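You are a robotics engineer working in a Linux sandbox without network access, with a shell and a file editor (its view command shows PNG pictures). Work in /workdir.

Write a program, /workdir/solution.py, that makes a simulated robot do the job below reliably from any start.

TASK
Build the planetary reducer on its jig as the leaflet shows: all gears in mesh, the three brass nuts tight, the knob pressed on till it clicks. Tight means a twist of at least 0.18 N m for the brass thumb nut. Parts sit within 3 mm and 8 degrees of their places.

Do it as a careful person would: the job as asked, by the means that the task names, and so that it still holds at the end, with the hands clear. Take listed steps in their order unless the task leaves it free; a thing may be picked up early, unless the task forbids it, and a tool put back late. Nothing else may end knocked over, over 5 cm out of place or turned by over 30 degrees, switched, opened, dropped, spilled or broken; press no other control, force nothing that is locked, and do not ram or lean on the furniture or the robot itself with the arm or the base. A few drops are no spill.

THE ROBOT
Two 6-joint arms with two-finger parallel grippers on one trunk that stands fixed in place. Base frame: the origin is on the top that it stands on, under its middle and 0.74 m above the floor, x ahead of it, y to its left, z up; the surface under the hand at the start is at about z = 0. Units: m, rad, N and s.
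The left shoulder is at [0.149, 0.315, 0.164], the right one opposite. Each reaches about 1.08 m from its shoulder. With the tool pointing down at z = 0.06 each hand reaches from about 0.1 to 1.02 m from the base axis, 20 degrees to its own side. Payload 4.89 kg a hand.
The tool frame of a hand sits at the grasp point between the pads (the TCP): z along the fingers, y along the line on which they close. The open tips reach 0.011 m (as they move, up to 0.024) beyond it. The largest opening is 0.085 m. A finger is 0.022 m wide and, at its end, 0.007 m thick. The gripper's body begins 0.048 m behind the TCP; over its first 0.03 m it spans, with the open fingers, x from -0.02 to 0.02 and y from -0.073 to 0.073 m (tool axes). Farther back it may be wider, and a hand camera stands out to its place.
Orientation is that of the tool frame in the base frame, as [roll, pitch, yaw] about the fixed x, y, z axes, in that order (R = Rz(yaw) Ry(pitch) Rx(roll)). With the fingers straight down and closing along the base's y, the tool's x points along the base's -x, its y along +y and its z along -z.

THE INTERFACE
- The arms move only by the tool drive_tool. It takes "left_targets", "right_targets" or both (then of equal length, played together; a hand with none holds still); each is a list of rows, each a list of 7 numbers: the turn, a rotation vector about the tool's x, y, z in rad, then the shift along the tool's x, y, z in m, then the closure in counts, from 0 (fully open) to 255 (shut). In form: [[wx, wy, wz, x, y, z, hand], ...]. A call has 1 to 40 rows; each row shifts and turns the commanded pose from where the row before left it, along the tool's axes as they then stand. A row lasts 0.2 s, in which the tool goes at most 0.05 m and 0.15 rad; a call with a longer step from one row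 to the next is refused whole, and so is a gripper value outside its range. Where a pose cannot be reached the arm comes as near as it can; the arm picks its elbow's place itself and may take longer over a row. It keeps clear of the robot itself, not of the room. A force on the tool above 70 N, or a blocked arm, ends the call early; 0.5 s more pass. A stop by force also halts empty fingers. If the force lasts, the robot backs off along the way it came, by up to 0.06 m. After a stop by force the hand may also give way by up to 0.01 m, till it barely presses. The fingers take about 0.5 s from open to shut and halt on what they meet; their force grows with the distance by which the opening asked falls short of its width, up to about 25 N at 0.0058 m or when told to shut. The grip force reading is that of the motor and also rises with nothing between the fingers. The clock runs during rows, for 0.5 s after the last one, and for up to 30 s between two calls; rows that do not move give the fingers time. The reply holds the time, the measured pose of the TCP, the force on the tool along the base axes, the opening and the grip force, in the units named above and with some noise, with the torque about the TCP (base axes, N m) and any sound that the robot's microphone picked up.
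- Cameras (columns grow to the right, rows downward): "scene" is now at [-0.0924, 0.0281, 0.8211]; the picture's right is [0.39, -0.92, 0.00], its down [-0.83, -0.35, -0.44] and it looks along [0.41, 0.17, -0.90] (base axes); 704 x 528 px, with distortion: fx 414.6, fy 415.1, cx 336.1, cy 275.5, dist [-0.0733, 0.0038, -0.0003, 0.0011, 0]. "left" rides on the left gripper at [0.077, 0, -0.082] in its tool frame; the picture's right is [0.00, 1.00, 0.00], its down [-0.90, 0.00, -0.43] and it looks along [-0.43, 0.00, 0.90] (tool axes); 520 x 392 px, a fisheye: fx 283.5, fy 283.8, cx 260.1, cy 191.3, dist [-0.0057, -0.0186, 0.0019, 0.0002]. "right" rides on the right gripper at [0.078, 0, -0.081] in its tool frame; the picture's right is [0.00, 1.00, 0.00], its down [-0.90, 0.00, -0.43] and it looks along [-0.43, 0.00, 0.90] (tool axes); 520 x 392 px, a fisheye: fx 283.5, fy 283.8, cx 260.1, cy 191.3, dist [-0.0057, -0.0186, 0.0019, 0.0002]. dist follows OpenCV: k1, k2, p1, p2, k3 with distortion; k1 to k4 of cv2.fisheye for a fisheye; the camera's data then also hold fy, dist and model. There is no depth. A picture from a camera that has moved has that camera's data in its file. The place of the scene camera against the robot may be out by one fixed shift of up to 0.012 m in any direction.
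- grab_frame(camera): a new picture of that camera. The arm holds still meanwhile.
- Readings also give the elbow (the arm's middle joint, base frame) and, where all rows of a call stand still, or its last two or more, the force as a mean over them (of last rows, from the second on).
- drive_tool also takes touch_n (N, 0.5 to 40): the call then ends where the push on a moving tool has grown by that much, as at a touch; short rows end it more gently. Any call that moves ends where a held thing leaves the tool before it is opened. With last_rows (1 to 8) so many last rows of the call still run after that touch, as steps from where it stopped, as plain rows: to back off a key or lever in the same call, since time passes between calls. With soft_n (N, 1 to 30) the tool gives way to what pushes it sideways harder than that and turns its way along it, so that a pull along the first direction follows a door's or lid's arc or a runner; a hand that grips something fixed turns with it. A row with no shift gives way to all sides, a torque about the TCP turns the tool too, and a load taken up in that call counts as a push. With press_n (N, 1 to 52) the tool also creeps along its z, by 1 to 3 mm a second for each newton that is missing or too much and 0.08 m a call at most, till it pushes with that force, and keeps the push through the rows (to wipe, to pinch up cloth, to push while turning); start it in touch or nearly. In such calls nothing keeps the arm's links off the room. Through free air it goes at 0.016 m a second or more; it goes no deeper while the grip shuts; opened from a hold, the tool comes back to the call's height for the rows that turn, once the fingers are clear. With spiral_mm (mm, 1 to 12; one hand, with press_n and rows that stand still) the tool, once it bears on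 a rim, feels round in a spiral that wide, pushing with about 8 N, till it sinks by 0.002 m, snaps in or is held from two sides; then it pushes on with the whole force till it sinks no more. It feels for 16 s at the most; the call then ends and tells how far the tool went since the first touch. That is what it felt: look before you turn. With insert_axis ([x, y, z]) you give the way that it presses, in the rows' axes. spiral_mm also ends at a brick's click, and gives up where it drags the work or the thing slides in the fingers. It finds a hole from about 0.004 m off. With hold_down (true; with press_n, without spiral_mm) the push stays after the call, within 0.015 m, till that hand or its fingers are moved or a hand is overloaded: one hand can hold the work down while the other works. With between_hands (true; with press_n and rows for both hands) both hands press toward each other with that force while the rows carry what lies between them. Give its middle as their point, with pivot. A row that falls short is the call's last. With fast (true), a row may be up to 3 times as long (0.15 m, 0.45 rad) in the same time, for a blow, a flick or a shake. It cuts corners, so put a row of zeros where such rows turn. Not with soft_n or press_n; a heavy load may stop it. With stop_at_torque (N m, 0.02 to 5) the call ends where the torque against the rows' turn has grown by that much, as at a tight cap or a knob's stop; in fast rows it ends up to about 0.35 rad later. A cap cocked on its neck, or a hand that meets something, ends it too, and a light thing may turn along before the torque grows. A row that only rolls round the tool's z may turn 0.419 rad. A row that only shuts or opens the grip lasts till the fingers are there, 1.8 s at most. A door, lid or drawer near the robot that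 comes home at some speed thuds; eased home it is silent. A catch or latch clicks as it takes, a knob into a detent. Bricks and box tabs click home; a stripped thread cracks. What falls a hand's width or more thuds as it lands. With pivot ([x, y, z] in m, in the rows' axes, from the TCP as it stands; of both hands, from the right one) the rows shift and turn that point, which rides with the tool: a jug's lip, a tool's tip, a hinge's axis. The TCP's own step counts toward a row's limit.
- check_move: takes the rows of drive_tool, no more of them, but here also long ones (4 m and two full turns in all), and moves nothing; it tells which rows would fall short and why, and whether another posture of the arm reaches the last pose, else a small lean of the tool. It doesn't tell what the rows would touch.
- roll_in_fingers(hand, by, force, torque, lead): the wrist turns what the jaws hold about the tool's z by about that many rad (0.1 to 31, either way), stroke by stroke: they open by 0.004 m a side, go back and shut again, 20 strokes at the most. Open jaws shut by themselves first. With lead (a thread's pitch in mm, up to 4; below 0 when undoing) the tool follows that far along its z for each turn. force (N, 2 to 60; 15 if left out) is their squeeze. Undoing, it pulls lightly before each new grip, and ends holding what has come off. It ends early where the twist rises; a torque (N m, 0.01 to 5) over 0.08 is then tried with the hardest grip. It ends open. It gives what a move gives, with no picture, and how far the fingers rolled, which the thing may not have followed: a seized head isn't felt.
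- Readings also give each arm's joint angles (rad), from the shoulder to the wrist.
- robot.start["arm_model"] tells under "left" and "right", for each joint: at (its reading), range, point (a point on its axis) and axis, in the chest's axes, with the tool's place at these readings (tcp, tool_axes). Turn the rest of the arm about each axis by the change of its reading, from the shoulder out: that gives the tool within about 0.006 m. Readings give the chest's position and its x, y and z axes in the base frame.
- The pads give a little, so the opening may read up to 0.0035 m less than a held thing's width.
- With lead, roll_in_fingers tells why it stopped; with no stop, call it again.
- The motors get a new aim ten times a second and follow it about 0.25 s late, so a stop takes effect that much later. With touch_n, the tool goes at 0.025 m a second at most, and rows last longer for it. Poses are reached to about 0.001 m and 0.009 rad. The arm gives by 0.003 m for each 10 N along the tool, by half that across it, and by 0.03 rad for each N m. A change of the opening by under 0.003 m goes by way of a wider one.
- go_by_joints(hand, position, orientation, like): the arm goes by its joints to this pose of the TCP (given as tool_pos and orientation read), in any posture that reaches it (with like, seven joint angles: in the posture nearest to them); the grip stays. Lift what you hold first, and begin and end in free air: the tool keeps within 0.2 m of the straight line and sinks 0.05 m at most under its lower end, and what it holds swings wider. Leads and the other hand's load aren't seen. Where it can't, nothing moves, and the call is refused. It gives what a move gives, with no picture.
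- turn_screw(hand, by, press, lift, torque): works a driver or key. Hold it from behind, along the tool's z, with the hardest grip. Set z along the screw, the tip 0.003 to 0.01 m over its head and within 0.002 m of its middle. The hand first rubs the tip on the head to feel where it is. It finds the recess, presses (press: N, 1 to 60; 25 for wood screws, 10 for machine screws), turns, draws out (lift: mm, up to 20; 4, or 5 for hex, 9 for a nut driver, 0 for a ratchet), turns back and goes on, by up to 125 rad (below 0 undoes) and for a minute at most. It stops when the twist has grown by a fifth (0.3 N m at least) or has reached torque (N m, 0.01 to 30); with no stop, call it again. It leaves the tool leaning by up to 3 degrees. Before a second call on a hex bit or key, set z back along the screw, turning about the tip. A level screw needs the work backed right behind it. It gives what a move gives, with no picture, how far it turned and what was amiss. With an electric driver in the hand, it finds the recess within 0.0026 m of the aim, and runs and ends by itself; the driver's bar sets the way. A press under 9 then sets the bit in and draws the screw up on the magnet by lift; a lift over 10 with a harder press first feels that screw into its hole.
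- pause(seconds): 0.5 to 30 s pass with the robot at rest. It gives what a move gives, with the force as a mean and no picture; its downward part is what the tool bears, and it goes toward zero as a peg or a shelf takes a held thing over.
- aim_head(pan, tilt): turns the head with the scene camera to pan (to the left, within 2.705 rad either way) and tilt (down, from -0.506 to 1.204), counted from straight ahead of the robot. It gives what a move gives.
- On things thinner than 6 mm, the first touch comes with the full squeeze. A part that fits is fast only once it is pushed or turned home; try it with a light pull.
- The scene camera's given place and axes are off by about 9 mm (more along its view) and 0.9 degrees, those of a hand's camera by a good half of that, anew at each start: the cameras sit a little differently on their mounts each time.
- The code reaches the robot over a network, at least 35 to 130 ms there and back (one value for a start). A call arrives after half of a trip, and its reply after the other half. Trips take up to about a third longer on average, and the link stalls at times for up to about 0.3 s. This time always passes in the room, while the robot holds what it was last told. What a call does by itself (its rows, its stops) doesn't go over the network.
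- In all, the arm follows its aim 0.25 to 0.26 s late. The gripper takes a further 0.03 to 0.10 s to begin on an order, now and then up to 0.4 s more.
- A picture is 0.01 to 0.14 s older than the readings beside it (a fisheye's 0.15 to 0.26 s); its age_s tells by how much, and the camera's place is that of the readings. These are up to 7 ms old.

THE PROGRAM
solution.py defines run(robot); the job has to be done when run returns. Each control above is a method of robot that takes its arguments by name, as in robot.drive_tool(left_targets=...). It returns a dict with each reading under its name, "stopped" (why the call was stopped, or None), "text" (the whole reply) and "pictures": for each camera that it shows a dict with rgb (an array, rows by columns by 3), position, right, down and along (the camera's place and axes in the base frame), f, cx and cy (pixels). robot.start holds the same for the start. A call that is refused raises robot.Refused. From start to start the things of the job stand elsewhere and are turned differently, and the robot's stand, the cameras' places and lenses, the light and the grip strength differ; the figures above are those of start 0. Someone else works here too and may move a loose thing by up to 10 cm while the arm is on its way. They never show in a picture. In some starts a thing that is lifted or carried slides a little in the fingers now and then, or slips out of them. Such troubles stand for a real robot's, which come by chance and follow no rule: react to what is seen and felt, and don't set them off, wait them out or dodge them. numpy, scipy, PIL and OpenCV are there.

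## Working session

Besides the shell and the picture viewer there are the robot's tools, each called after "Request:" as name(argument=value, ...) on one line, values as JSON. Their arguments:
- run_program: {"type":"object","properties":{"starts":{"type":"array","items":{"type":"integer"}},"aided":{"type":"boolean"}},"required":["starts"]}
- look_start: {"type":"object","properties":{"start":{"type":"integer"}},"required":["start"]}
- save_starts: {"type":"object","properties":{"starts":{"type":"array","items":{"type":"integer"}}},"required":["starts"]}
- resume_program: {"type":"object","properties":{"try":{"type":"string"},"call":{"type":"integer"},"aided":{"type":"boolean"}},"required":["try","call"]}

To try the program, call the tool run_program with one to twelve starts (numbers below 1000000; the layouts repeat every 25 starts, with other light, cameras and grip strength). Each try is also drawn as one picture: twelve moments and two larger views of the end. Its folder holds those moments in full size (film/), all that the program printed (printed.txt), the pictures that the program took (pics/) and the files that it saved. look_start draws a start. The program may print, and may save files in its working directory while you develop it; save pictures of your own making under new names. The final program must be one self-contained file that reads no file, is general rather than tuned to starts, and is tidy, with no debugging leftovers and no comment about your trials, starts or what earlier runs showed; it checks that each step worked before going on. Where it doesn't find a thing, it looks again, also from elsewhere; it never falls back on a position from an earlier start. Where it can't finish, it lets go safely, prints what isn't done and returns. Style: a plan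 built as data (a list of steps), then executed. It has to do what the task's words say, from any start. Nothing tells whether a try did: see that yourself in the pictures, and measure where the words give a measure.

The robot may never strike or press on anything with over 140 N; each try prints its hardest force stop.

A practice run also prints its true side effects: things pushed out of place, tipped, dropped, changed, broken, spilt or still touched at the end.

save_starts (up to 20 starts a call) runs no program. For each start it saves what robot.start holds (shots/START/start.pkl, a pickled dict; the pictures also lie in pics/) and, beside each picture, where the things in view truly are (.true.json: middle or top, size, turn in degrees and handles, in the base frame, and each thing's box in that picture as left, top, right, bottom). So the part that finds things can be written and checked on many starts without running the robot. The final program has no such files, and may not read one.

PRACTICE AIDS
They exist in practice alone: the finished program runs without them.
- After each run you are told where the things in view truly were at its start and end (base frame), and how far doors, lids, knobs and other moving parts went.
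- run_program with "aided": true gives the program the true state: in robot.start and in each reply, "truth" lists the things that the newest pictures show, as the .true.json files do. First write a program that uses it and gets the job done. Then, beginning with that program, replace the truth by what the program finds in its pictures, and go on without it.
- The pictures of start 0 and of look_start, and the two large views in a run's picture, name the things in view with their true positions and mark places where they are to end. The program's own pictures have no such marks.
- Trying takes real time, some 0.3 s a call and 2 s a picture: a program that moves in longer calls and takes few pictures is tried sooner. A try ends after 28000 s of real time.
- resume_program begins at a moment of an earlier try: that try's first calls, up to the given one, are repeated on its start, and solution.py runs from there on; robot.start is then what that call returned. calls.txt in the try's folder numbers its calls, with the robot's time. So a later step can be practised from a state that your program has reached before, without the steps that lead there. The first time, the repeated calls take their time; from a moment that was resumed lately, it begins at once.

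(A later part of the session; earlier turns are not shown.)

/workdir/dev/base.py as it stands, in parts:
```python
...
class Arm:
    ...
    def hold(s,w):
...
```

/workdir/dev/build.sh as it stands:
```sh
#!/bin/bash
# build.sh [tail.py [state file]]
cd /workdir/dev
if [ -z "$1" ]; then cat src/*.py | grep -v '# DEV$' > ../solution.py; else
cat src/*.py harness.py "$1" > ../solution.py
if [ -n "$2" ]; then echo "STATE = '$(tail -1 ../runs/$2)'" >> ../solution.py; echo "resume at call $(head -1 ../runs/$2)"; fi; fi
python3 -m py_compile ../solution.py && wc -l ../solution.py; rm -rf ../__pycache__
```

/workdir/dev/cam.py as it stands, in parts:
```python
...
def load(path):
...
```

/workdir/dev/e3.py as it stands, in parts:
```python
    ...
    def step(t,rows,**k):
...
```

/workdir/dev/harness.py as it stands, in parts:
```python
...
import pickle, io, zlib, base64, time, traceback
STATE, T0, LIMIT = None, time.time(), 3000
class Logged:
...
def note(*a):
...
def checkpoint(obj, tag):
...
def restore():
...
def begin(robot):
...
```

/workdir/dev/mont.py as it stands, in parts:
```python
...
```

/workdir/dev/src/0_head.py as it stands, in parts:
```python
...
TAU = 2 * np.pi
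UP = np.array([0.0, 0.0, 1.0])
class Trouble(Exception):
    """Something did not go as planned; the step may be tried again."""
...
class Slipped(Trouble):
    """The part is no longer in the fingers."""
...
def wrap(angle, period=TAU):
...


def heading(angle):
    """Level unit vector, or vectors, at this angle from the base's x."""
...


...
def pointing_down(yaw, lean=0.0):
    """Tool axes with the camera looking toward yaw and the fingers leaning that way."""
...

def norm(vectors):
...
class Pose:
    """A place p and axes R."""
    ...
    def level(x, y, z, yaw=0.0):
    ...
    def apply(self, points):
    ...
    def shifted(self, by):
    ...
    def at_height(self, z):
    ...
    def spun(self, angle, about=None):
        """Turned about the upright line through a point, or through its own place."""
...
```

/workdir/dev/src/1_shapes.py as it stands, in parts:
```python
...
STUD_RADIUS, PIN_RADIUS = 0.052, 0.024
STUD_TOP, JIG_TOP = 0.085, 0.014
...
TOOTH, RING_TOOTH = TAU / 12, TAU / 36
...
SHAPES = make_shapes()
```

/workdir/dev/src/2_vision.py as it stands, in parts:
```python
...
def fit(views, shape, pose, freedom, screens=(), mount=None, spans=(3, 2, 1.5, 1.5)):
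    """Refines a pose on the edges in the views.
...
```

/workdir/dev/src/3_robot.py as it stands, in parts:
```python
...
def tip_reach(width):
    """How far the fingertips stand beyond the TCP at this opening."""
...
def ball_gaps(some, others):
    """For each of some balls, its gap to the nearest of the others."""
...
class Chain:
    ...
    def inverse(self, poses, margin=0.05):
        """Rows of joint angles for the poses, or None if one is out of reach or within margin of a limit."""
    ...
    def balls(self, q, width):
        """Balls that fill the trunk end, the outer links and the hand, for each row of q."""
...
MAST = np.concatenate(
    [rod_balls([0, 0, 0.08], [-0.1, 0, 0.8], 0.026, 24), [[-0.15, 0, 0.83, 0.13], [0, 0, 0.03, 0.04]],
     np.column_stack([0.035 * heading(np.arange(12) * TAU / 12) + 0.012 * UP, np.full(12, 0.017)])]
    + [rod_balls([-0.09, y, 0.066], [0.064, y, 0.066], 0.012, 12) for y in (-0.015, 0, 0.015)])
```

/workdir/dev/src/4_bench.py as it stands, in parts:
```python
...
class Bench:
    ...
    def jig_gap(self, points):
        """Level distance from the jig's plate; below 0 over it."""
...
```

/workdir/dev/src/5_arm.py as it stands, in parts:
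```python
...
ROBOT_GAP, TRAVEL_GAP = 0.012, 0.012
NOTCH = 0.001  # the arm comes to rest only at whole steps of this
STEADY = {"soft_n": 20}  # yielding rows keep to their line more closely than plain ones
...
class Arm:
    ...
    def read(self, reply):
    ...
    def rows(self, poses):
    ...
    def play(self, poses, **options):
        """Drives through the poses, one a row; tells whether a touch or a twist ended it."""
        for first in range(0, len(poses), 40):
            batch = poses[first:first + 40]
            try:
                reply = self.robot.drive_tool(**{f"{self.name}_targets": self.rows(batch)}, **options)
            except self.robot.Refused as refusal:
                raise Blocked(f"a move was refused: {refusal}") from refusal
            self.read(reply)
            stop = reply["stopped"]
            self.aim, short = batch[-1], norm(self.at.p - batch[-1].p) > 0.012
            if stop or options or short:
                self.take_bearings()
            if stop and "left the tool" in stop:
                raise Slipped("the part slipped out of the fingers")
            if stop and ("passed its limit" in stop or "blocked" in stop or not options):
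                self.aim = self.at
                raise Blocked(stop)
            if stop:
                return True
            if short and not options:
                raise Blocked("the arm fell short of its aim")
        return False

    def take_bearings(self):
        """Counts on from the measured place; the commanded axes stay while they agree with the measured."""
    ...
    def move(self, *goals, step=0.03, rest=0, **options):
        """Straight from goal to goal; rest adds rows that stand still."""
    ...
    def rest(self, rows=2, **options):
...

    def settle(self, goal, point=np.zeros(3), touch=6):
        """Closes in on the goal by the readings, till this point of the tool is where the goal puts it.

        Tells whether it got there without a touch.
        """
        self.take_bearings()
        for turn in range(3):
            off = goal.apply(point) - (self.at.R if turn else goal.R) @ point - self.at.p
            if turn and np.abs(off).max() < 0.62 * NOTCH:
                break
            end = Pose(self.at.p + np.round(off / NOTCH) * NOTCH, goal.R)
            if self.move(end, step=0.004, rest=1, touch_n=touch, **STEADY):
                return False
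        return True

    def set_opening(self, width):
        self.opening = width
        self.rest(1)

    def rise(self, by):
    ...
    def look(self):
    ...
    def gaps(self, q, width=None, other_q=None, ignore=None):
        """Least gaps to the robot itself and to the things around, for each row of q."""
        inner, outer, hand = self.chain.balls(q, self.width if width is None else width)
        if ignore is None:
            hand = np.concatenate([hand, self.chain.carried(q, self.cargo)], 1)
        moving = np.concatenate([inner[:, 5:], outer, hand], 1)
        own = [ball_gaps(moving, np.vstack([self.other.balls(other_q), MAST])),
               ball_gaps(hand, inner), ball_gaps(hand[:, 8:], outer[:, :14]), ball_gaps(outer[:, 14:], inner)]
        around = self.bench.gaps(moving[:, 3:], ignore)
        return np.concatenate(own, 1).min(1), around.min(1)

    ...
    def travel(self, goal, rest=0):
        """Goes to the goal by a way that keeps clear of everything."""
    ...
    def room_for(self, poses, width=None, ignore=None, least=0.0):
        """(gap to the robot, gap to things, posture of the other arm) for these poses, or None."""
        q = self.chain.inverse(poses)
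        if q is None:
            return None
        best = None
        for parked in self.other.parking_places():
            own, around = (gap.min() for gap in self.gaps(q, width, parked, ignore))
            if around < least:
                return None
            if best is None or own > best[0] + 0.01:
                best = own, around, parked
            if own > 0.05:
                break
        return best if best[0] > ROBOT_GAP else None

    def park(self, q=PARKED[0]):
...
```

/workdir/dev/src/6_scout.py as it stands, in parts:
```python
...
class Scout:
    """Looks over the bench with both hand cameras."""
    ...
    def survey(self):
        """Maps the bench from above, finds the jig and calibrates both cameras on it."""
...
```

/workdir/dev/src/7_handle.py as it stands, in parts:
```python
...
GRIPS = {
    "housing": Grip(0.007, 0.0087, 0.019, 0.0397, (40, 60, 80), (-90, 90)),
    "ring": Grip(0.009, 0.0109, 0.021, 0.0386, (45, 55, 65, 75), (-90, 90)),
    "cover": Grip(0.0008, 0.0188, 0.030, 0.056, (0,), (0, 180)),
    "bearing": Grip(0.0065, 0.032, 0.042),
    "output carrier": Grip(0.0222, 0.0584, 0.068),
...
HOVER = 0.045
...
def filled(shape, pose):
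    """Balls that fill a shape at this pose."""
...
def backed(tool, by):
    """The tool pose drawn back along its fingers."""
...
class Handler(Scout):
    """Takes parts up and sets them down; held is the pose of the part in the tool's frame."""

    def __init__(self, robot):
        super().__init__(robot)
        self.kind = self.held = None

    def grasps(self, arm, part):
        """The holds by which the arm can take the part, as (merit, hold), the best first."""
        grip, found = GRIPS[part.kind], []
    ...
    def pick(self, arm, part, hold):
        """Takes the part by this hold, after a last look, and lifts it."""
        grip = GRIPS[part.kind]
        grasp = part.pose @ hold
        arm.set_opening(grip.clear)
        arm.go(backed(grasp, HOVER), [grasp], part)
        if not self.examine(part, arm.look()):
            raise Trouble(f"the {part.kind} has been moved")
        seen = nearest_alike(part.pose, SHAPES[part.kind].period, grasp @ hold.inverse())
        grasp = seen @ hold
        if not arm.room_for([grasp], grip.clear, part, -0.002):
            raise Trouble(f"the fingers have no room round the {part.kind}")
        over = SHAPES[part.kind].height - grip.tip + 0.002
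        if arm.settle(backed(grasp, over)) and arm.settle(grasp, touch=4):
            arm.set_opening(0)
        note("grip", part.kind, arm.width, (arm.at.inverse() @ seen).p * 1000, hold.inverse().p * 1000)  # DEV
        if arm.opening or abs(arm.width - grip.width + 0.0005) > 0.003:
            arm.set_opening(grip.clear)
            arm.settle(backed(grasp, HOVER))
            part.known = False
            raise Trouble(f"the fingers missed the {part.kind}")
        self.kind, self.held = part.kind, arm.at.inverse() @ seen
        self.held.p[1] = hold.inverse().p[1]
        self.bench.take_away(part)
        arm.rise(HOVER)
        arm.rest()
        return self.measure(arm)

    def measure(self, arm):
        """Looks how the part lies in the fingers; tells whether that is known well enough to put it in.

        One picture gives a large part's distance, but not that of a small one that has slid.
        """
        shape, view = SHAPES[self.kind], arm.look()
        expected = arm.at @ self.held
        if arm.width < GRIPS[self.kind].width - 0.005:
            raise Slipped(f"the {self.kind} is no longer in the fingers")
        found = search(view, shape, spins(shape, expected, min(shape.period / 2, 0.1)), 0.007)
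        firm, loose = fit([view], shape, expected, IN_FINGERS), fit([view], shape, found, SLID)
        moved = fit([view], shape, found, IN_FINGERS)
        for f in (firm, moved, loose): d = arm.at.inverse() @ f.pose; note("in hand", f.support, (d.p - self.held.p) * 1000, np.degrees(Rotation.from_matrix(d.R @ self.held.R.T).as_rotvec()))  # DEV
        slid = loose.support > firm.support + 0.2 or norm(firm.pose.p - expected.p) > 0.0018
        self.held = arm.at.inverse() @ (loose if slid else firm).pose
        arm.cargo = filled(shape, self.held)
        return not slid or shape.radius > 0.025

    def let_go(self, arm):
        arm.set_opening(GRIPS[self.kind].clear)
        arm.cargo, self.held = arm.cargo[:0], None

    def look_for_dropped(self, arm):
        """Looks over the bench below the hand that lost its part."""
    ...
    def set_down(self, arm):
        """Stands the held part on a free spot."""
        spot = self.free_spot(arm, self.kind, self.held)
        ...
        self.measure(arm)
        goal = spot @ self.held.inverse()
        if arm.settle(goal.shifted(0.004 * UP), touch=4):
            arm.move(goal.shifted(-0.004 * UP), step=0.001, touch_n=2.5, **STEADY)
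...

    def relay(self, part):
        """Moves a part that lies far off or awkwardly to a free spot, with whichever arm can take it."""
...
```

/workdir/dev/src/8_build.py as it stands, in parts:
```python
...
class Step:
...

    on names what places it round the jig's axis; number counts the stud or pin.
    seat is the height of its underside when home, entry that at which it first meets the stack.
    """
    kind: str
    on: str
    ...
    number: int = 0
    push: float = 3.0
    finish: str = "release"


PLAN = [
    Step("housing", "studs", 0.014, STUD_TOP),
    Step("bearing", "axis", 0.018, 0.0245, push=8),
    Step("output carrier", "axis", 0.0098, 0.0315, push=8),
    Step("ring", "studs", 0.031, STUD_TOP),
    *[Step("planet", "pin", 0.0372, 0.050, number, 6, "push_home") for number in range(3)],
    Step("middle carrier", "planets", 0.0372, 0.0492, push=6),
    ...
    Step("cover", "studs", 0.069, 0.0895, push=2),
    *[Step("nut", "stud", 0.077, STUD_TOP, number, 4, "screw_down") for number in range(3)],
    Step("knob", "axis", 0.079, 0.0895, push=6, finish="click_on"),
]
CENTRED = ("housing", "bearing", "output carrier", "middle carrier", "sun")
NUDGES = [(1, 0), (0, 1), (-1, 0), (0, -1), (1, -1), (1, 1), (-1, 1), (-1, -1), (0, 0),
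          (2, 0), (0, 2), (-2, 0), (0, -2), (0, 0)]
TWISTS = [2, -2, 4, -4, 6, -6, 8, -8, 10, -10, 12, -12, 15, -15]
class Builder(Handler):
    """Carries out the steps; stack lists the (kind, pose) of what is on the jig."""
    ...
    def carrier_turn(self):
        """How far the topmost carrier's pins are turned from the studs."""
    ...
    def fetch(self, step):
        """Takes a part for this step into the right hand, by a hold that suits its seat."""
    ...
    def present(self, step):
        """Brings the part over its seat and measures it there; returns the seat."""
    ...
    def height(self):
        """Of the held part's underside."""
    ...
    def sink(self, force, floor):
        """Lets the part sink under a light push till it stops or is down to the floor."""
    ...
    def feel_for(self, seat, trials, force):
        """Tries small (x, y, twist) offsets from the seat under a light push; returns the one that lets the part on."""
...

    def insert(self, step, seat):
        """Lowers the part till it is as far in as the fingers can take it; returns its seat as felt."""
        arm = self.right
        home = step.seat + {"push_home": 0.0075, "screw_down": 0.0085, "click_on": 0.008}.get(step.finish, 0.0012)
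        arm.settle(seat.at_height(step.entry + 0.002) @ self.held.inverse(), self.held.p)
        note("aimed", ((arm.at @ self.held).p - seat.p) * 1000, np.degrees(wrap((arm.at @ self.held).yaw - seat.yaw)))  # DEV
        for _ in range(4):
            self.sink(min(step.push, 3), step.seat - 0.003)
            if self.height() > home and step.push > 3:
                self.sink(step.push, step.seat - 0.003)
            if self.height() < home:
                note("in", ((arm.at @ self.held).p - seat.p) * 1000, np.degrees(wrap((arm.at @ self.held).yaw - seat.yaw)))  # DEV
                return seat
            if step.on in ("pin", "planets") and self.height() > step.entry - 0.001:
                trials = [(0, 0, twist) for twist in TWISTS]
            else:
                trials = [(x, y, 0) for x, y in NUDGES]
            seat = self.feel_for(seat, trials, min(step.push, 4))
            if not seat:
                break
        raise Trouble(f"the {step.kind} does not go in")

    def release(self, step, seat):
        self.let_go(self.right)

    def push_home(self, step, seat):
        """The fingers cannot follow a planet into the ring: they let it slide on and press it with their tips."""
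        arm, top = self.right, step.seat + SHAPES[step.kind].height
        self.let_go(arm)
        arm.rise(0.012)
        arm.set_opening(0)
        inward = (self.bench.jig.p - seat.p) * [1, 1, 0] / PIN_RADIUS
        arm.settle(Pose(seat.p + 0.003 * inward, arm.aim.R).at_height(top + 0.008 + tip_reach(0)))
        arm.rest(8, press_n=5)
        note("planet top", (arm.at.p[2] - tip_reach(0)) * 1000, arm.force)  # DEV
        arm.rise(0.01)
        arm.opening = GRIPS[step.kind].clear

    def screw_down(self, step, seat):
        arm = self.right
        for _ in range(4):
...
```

```bash
cd /workdir && cat > dev/t_self.py <<'E'
def run(robot):
    robot=begin(robot); S=Scout(robot); rng=np.random.default_rng(1); out=[]
    S.bench.walls[:]=2; S.bench.low[:]=1; S.bench.tall[:]=1
    S.left.park(); a=S.right
    a.travel(Pose(np.array([0.35,-0.15,0.25]),pointing_down(1.0)),rest=2); a.set_opening(0.04)
    n=0
    while n<420:
        mode=n%3
        if mode==0: p=a.chain.base+rng.uniform(0.2,0.3)*heading(rng.uniform(-0.2,1.5))
        elif mode==1: p=rng.uniform(0.06,0.22)*heading(rng.uniform(-1.4,1.4))
        else: p=S.left.chain.base+rng.uniform(0.1,0.3)*heading(rng.uniform(-1.6,0.2))
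        P=Pose(p+rng.uniform(0.025,0.1)*UP,pointing_down(rng.uniform(0,TAU)))
        q=a.chain.inverse([P])
        if q is None or abs(q[0,5]-a.q[0,5])>2.8: continue
        inner,outer,hand=a.chain.balls(q,a.width); moving=np.concatenate([inner[:,5:],outer,hand],1)
        g=[ball_gaps(moving,a.other.balls()).min(),ball_gaps(moving,MAST).min(),ball_gaps(hand,inner).min(),ball_gaps(hand[:,8:],outer[:,:14]).min(),ball_gaps(outer[:,14:],inner).min()]
        if not -0.005<min(g)<0.06: continue
        out_=(P.p-a.chain.base)*[1,1,0]; out_/=norm(out_)
        via=P.shifted([0.08*out_,[0.1,0,0],[0.1,-0.05,0]][mode]+0.03*UP)
        r=robot._r.check_move(right_targets=a.rows([via,P])); n+=1
        out.append((P.p,P.yaw,q[0],g,r['text']))
    pickle.dump(out,open('self.pkl','wb')); print(out[0][-1],out[1][-1],out[2][-1],sep='\n')
E
dev/build.sh t_self.py
```

```text
1695 ../solution.py
```

Request:
run_program(starts=[7])

```text
start 7: the program ran to its end; ended at 29 s after 423 calls; force stops 0; side effects: none; picture: runs/022_start7/film.png
truly, at the start (base frame, m): bearing housing middle [0.419, 0.248, 0.009], turned 155.0 degrees; ball bearing middle [0.188, 0.145, 0.007], turned -128.0 degrees; output carrier middle [0.109, 0.036, 0.019], turned 161.0 degrees; middle carrier middle [0.358, -0.304, 0.015], turned -1.0 degrees; sun gear middle [0.435, 0.088, 0.017], turned -108.0 degrees; reducer cover middle [0.422, -0.183, 0.004], turned 135.0 degrees; ring gear middle [0.533, 0.439, 0.01], turned -83.0 degrees; planet gear middle [0.388, 0.007, 0.006], turned -36.0 degrees; planet gear middle [0.313, -0.17, 0.006], turned -161.0 degrees; planet gear middle [0.457, 0.008, 0.006], turned 124.0 degrees; ring gear middle [0.282, 0.417,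 0.01], turned -108.0 degrees; planet gear middle [0.255, -0.168, 0.006], turned 66.0 degrees; planet gear middle [0.428, -0.293, 0.006], turned 10.0 degrees; planet gear middle [0.246, -0.271, 0.006], turned -4.0 degrees; input knob middle [0.182, -0.062, 0.009], turned -138.0 degrees; brass thumb nut middle [0.297, 0.177, 0.008], turned -95.0 degrees
truly, at the end (base frame, m): bearing housing middle [0.419, 0.248, 0.009], turned 155.0 degrees; ball bearing middle [0.188, 0.145, 0.007], turned -128.0 degrees; output carrier middle [0.109, 0.036, 0.019], turned 161.0 degrees; middle carrier middle [0.358, -0.304, 0.015], turned -1.0 degrees; sun gear middle [0.435, 0.088, 0.017], turned -108.0 degrees; reducer cover middle [0.422, -0.183, 0.004], turned 135.0 degrees; ring gear middle [0.533, 0.439, 0.01], turned -83.0 degrees; planet gear middle [0.388, 0.007, 0.006], turned -36.0 degrees; planet gear middle [0.313, -0.17, 0.006], turned -161.0 degrees; planet gear middle [0.457, 0.008, 0.006], turned 124.0 degrees; ring gear middle [0.282, 0.417, 0.01], turned -108.0 degrees; planet gear middle [0.255, -0.168, 0.006], turned 66.0 degrees; planet gear middle [0.428, -0.293, 0.006], turned 10.0 degrees; planet gear middle [0.246, -0.271, 0.006], turned -4.0 degrees; input knob middle [0.182, -0.062, 0.009], turned -138.0 degrees; brass thumb nut middle [0.297, 0.177, 0.008], turned -95.0 degrees
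every row is in reach
every row is in reach
every row is in reach
```

```bash
cd /workdir && cat > dev/e1.py <<'E'
from lib import *
D=pickle.load(open('/workdir/runs/022_start7/self.pkl','rb'))
names=['other','mast','hand-inner','hand-outer','outer-inner']
for c in range(5):
    rows=[(min(g),t,p) for p,y,q,g,t in D if np.argmin(g)==c]
    if not rows: continue
    print(names[c],len(rows),[(int(lo*1000),sum(1 for m,t,p in rows if lo<=m<lo+0.005 and 'in reach' not in t[:25]),sum(1 for m,t,p in rows if lo<=m<lo+0.005)) for lo in np.arange(-0.005,0.06,0.005)])
bad=sorted([d for d in D if 'in reach' not in d[-1][:25]],key=lambda d:-min(d[3]))
for p,y,q,g,t in bad[:12]: print(p.round(3),round(y,1),q.round(2),np.round(g,3),t[:130])
E
dev/py e1.py
```

```text
other 94 [(-5, 12, 12), (0, 10, 12), (5, 12, 15), (9, 6, 13), (15, 2, 6), (20, 1, 7), (24, 2, 9), (30, 0, 3), (35, 0, 6), (40, 0, 5), (45, 0, 2), (50, 0, 2), (55, 0, 2)]
mast 185 [(-5, 2, 25), (0, 3, 12), (5, 2, 16), (9, 2, 17), (15, 0, 9), (20, 1, 15), (24, 0, 12), (30, 0, 12), (35, 0, 12), (40, 1, 13), (45, 1, 12), (50, 0, 16), (55, 1, 14)]
hand-inner 141 [(-5, 2, 2), (0, 2, 2), (5, 0, 0), (9, 2, 2), (15, 5, 7), (20, 12, 17), (24, 5, 11), (30, 1, 11), (35, 1, 27), (40, 0, 10), (45, 0, 16), (50, 1, 13), (55, 1, 23)]
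[ 0.058 -0.167  0.063] 0.8 [ 1.02 -0.49  2.7   2.21  1.57 -2.9 ] [0.304 0.093 0.057 0.112 0.073] right hand would fall short: row 1, 2 (row 1: joint 6 at its end (1 is at the shoulder); short by 0.016 m and 0.192 rad; another p
[0.291 0.327 0.058] 0.9 [ 1.1   0.82  1.16  1.97  1.57 -2.97] [0.064 0.055 0.279 0.112 0.297] right hand would fall short: row 1 (row 1: joint 6 at its end (1 is at the shoulder); short by 0.007 m and 0.052 rad; another post
[ 0.276 -0.31   0.068] 0.8 [-0.11 -0.56  2.71  2.15  1.57  2.18] [0.414 0.174 0.055 0.112 0.07 ] right hand would fall short: row 1, 2 (row 1: joint 6 at its end (1 is at the shoulder); short by 0.051 m and 0.768 rad; another p
[ 0.06  -0.117  0.066] 0.8 [ 1.11 -0.28  2.59  2.31  1.57 -2.81] [0.253 0.046 0.091 0.112 0.111] right hand would fall short: row 1 (row 1: joint 6 at its end (1 is at the shoulder); short by 0.003 m and 0.052 rad; another post
[0.293 0.372 0.095] 0.9 [ 1.12  0.9   0.91  1.81  1.57 -2.96] [0.063 0.044 0.278 0.112 0.297] right hand would fall short: row 1 (row 1: joint 6 at its end (1 is at the shoulder); short by 0.004 m and 0.035 rad; another post
[ 0.285 -0.427  0.061] 0.9 [-0.67 -0.65  2.75  2.11  1.57  1.6 ] [0.291 0.059 0.039 0.112 0.053] right hand would fall short: row 1, 2 (row 1: joint 6 at its end (1 is at the shoulder); short by 0.117 m and 1.1 rad; another pos
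[ 0.261 -0.361  0.097] 1.0 [-0.41 -0.83  2.69  1.86  1.57  1.75] [0.357 0.11  0.034 0.112 0.077] right hand would fall short: row 1, 2 (row 1: joint 6 at its end (1 is at the shoulder); short by 0.075 m and 1.03 rad; another po
[0.112 0.153 0.086] -1.9 [1.25 0.35 1.86 2.22 1.57 0.03] [0.029 0.046 0.262 0.112 0.28 ] right hand would fall short: row 2 (row 2: the arm would meet the other arm; short by 0.012 m and 0.0 rad; no clear posture reache
[ 0.215 -0.278  0.056] 2.0 [ 0.05 -0.74  2.79  2.04  1.57  1.16] [0.401 0.19  0.028 0.112 0.041] right hand would fall short: row 2 (row 2: the arm would meet the robot's body; short by 0.008 m and 0.0 rad; no clear posture rea
[ 0.086 -0.211  0.056] -0.2 [ 0.76 -0.74  2.79  2.05  1.57 -2.23] [0.368 0.131 0.028 0.112 0.041] right hand would fall short: row 2 (row 2: the arm would meet the robot's body; short by 0.008 m and 0.0 rad; no clear posture rea
[ 0.281 -0.371  0.047] -1.8 [-0.42 -0.59  2.78  2.19  1.57 -1.78] [0.342 0.104 0.027 0.112 0.043] right hand would fall short: row 2 (row 2: the arm would meet the robot's body; short by 0.006 m and 0.0 rad; no clear posture rea
[ 0.279 -0.364  0.047] -2.5 [-0.39 -0.59  2.78  2.19  1.57 -1.  ] [0.349 0.111 0.027 0.096 0.043] right hand would fall short: row 2 (row 2: the arm would meet the robot's body; short by 0.005 m and 0.0 rad; no clear posture rea
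```

```bash
cd /workdir && python3 - <<'E'
p='dev/src/5_arm.py'; s=open(p).read()
s=s.replace('''NOTCH = 0.001''','''GUARD = 0.022  # the robot's own guard keeps this much farther from its arms
NOTCH = 0.001''')
s=s.replace('''        own = [ball_gaps(moving, np.vstack([self.other.balls(other_q), MAST])),
               ball_gaps(hand, inner), ball_gaps(hand[:, 8:], outer[:, :14]), ball_gaps(outer[:, 14:], inner)]
''','''        arms = [ball_gaps(moving, self.other.balls(other_q)), ball_gaps(hand, inner),
                ball_gaps(hand[:, 8:], outer[:, :14]), ball_gaps(outer[:, 14:], inner)]
        own = [np.concatenate(arms, 1) - GUARD, ball_gaps(moving, MAST)]
''')
s=s.replace("            if own > 0.05:\n","            if own > 0.035:\n")
s=s.replace('''            if stop and "left the tool" in stop:
                raise Slipped("the part slipped out of the fingers")
            if stop and ("passed its limit" in stop or "blocked" in stop or not options):
''','''            if stop and "left the tool" in stop and len(self.cargo):
                raise Slipped("the part slipped out of the fingers")
            if stop and "as much as was asked" not in stop:
''')
s=s.replace('''            if short and not options:
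''','''            if short and not options or "would meet" in self.said:
''')
old=s[s.index('    def settle(self'):s.index('    def set_opening')]
s=s.replace(old,'''    def settle(self, goal, point=np.zeros(3), touch=6, within=0.62 * NOTCH):
        """Closes in on the goal by the readings, till this point of the tool is where the goal puts it.

        Tells whether it got there without a touch.
        """
        self.take_bearings()
        off = goal.apply(point) - goal.R @ point - self.at.p
        for _ in range(3):
            end = Pose(self.at.p + np.round(off / NOTCH) * NOTCH, goal.R)
            if self.move(end, step=0.004, rest=1, touch_n=touch, **STEADY):
                return False
            off = goal.apply(point) - self.at.apply(point)
            if np.abs(off).max() < within:
                break
        return norm(off) < 0.003

''')
open(p,'w').write(s)

p='dev/src/7_handle.py'; s=open(p).read()
s=s.replace('''    """Takes parts up and sets them down; held is the pose of the part in the tool's frame."""''','''    """Takes parts up and sets them down; held is the pose of the part in the frame of the holder's tool."""''')
s=s.replace("self.kind = self.held = None","self.kind = self.held = self.holder = None")
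s=s.replace('''        if arm.settle(backed(grasp, over)) and arm.settle(grasp, touch=4):''','''        if arm.settle(backed(grasp, over), within=0.0015) and arm.settle(grasp, touch=4, within=0.0008):''')
s=s.replace('''            arm.settle(backed(grasp, HOVER))
''','''            arm.settle(backed(grasp, HOVER), within=0.003)
''')
s=s.replace('''        self.kind, self.held = part.kind, arm.at.inverse() @ seen
        self.held.p[1] = hold.inverse().p[1]
''','''        self.kind, self.held, self.holder = part.kind, arm.at.inverse() @ seen, arm
        self.held.p[1] = hold.inverse().p[1]
        arm.cargo = filled(SHAPES[part.kind], self.held)
''')
s=s.replace("arm.cargo, self.held = arm.cargo[:0], None","arm.cargo, self.held, self.holder = arm.cargo[:0], None, None")
s=s.replace("        if arm.settle(goal.shifted(0.004 * UP), touch=4):","        if arm.settle(goal.shifted(0.004 * UP), touch=4, within=0.0015):")
s=s.replace('''    def relay(self''','''    def empty_hands(self):
        """After a trouble: draws the hands up, sets down what they hold and looks for what they lost."""
        for arm in (self.left, self.right):
            try:
                if arm is not self.holder and arm.width < 0.015:
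                    arm.set_opening(0.02)
                if arm is self.holder:
                    self.draw_out(arm)
                    self.set_down(arm)
            except Slipped:
                self.look_for_dropped(arm)

    def check_grip(self, arm):
        if arm.width < GRIPS[self.kind].width - 0.005:
            raise Slipped(f"the {self.kind} is no longer in the fingers")

    def draw_out(self, arm):
        """Lifts the held part straight up, clear of the stack if it is over the jig."""
        self.check_grip(arm)
        part = arm.at @ self.held
        over_jig = self.bench.jig_gap(part.p) < SHAPES[self.kind].radius
        clear = max(STUD_TOP, self.bench.stack_top) + 0.015 if over_jig else 0.02
        if part.p[2] < clear:
            arm.rise(clear - part.p[2])

    def relay(self''')
s=s.replace('''        shape, view = SHAPES[self.kind], arm.look()
        expected = arm.at @ self.held
        if arm.width < GRIPS[self.kind].width - 0.005:
            raise Slipped(f"the {self.kind} is no longer in the fingers")
''','''        self.check_grip(arm)
        shape, view = SHAPES[self.kind], arm.look()
        expected = arm.at @ self.held
''')
open(p,'w').write(s)

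p='dev/src/8_build.py'; s=open(p).read()
old=s[s.index('    def insert(self'):]
s=s.replace(old,'''    def insert(self, step, seat):
        """Lowers the part till it is as far in as the fingers can take it; returns its seat as felt, or None."""
        arm = self.right
        arm.settle(seat.at_height(step.entry + 0.002) @ self.held.inverse(), self.held.p)
        note("aimed", ((arm.at @ self.held).p - seat.p) * 1000, np.degrees(wrap((arm.at @ self.held).yaw - seat.yaw)))  # DEV
        for _ in range(4):
            self.sink(min(step.push, 3), step.seat - 0.003)
            if self.height() > step.seat + step.short and step.push > 3:
                self.sink(step.push, step.seat - 0.003)
            self.check_grip(arm)
            if self.height() < step.seat - 0.002:
                return None
            if self.height() < step.seat + step.short:
                note("in", ((arm.at @ self.held).p - seat.p) * 1000, np.degrees(wrap((arm.at @ self.held).yaw - seat.yaw)))  # DEV
                return seat
            if step.on in ("pin", "planets") and self.height() > step.entry - 0.001:
                trials = [(0, 0, twist) for twist in TWISTS]
            else:
                trials = [(x, y, 0) for x, y in NUDGES]
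            seat = self.feel_for(seat, trials, min(step.push, 4))
            if not seat:
                break
        return None

    def put_in(self, step):
        """Fetches a part and puts it in, measuring it anew if it does not go; returns its seat."""
        self.fetch(step)
        for _ in range(2):
            seat = self.insert(step, self.present(step))
            if seat:
                return seat
            self.draw_out(self.right)
        raise Trouble(f"the {step.kind} does not go in")

    def release(self, step, seat):
        self.let_go(self.right)

    def press_top(self, place, top, force):
        """Presses with the shut fingertips on a place that should be top high; returns how high it is."""
        arm = self.right
        arm.rise(top + 0.012 + tip_reach(0) - arm.at.p[2])
        arm.set_opening(0)
        arm.settle(Pose(place, arm.aim.R).at_height(top + 0.008 + tip_reach(0)), within=0.001)
        arm.rest(8, press_n=force)
        note("top", (arm.at.p[2] - tip_reach(0)) * 1000, arm.force)  # DEV
        return arm.at.p[2] - tip_reach(0)

    def push_home(self, step, seat):
        """The fingers cannot follow a planet into the ring: they let it slide on and press it with their tips."""
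        arm, top = self.right, step.seat + SHAPES[step.kind].height
        self.let_go(arm)
        inward = (self.bench.jig.p - seat.p) * [1, 1, 0] / PIN_RADIUS
        for force in (5, 10, 20):
            off = self.press_top(seat.p + 0.003 * inward, top, force) - top
            if off < 0.001:
                break
        arm.rise(0.01)
        arm.opening = GRIPS[step.kind].clear
        if abs(off) > 0.0015:
            raise Trouble(f"the {step.kind} stands {1000 * off:.1f} mm from its seat")

    def screw_down(self, step, seat):
        arm = self.right
        for _ in range(5):
            arm.read(self.robot.roll_in_fingers(hand="right", by=31, force=15, torque=NUT_TORQUE, lead=NUT_PITCH))
            arm.aim = arm.at
            note("rolled", self.height() * 1000)  # DEV
            if self.height() < step.seat + 0.001:
                break
        self.let_go(arm)

    def click_on(self, step, seat):
        arm = self.right
        for force in (15, 25, 35, 45):
            arm.rest(5, press_n=force)
            note("knob", force, self.height() * 1000)  # DEV
            if "click" in arm.said:
                break
        self.let_go(arm)

    def check(self, step, seat):
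        """Looks at the part just put in and adds it to the stack."""
        arm, shape = self.right, SHAPES[step.kind]
        arm.rise(max(0.135, step.seat + 0.075) - arm.at.p[2])
        arm.rest()
        view = arm.look()
        screens = [(SHAPES["jig"], self.bench.jig)] + [(SHAPES[kind], pose) for kind, pose in self.stack[-5:]]
        result = fit([view], shape, seat, np.array([0.001, 0.001, 0.0002, 0.004, 0.004, 0.1]), screens)
        note("check", result.support, (result.pose.p - seat.p) * 1000, np.degrees([result.pose.tilt, wrap(result.pose.yaw - seat.yaw)]))  # DEV
        pose = Pose.level(*result.pose.p[:2], step.seat, result.pose.yaw)
        if step.kind == "planet":
            index = max(index for index, (kind, _) in enumerate(self.stack) if "carrier" in kind)
            turn = -wrap(pose.yaw - self.bench.jig.yaw - TOOTH / 2 + 2 * self.carrier_turn(), TOOTH) / 2
            self.stack[index] = self.stack[index][0], self.stack[index][1].spun(turn)
            note("carrier turn", np.degrees(self.carrier_turn()))  # DEV
        self.stack.append((step.kind, pose))
        self.bench.stack_top = max(self.bench.stack_top, step.seat + shape.height)

    def carry_out(self, step):
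        for _ in range(6):
            try:
                seat = self.put_in(step)
                break
            except Trouble as trouble:
                print(f"{step.kind}: {trouble}")
                note("TROUBLE", trouble)  # DEV
                self.empty_hands()
        else:
            raise Trouble(f"the {step.kind} could not be put in")
        getattr(self, step.finish)(step, seat)
        self.check(step, seat)

    def stand_clear(self):
        """Sets down what is held and takes the hands away from the work."""
        try:
            self.empty_hands()
        except Trouble:
            if self.holder:
                self.holder.move(self.holder.aim.at_height(0), step=0.004, touch_n=3, **STEADY)
                self.let_go(self.holder)
        for arm in (self.right, self.left):
            try:
                arm.park()
            except Blocked:
                arm.rise(0.05)


def run(robot):
    robot = begin(robot)  # DEV
    builder, to_do = Builder(robot), list(PLAN)
    if STATE: builder, k = restore(); to_do = PLAN[k:]; builder.survey = lambda: None  # DEV
    try:
        builder.survey()
        builder.__dict__.pop("survey", None)  # DEV
        while to_do:
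            checkpoint((builder, len(PLAN) - len(to_do)), len(PLAN) - len(to_do)); note("STEP", len(PLAN) - len(to_do), to_do[0].kind)  # DEV
            builder.carry_out(to_do[0])
            to_do.pop(0)
        print("The reducer is built.")
    except (Trouble, robot.Refused) as trouble:
        note("GAVE UP", trouble)  # DEV
        print(f"Stopped: {trouble}.  Not done: {', '.join(step.kind for step in to_do)}.")
    try:
        builder.stand_clear()
    except Trouble as trouble:
        print(f"The hands could not be taken clear: {trouble}.")
''')
s=s.replace('''    push: float = 3.0
    finish: str = "release"
''','''    push: float = 3.0
    finish: str = "release"
    short: float = 0.0012
''')
s=s.replace('''    seat is the height of its underside when home, entry that at which it first meets the stack.
''','''    seat is the height of its underside when home, entry that at which it first meets the stack.
    The fingers push it to within short of home; finish names what is done then.
''')
s=s.replace('number, 6, "push_home")','number, 6, "push_home", 0.0075)')
s=s.replace('4, "screw_down")','4, "screw_down", 0.0088)')
s=s.replace('finish="click_on")','finish="click_on", short=0.008)')
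s=s.replace('''CENTRED = ''','''NUT_TORQUE, NUT_PITCH = 0.27, 1.0  # N m, half as much again as counts as tight; mm
CENTRED = ''')
open(p,'w').write(s)
E
echo > dev/t_run.py; sed -i 's/time.time(), 3000/time.time(), 4500/' dev/harness.py; dev/build.sh t_run.py; grep -h "check\|planet top" runs/018_start7/log.txt runs/020_start7/log.txt
```

```text
1777 ../solution.py
   # checkpoint 0 real 96
   # checkpoint 0p real 128
   # check 0.93 [-0.036  -0.1756 -0.2701] [ 0.4519 -0.229 ]
   # checkpoint 1 real 149
   # checkpoint 1p real 171
   # check 0.89 [-0.0449 -0.0032 -0.5231] [0.8266 0.0071]
   # checkpoint 2 real 184
   # checkpoint 2p real 213
   # check 0.88 [ 0.1712  0.1143 -0.488 ] [ 0.7444 -0.0366]
   # checkpoint 3 real 239
   # checkpoint 3p real 279
   # check 0.87 [-0.0283 -0.0119 -0.0226] [ 0.1568 -0.1641]
   # checkpoint 4 real 310
   # checkpoint 4p real 362
   # checkpoint 4 real 1
   # checkpoint 4p real 52
   # planet top 48.71 [ 0.6 -1.8  6.3]
   # check 0.96 [-0.45 -1.02 -0.01] [ 0.0223 -0.351 ]
   # checkpoint 5 real 88
   # checkpoint 5p real 113
   # planet top 48.71 [-1.6  0.1  5. ]
   # check 0.97 [ 0.0958 -0.2217  0.0018] [ 0.0148 -0.2041]
   # checkpoint 6 real 155
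   # checkpoint 6p real 192
   # planet top 48.91 [-0.7 -1.1  4.5]
   # check 0.99 [0.2723 0.1887 0.0177] [ 0.0188 -0.1521]
   # checkpoint 7 real 229
   # checkpoint 7p real 257
   # check 0.86 [0.2584 0.399  0.0689] [ 0.0523 -0.2166]
   # checkpoint 8 real 282
```

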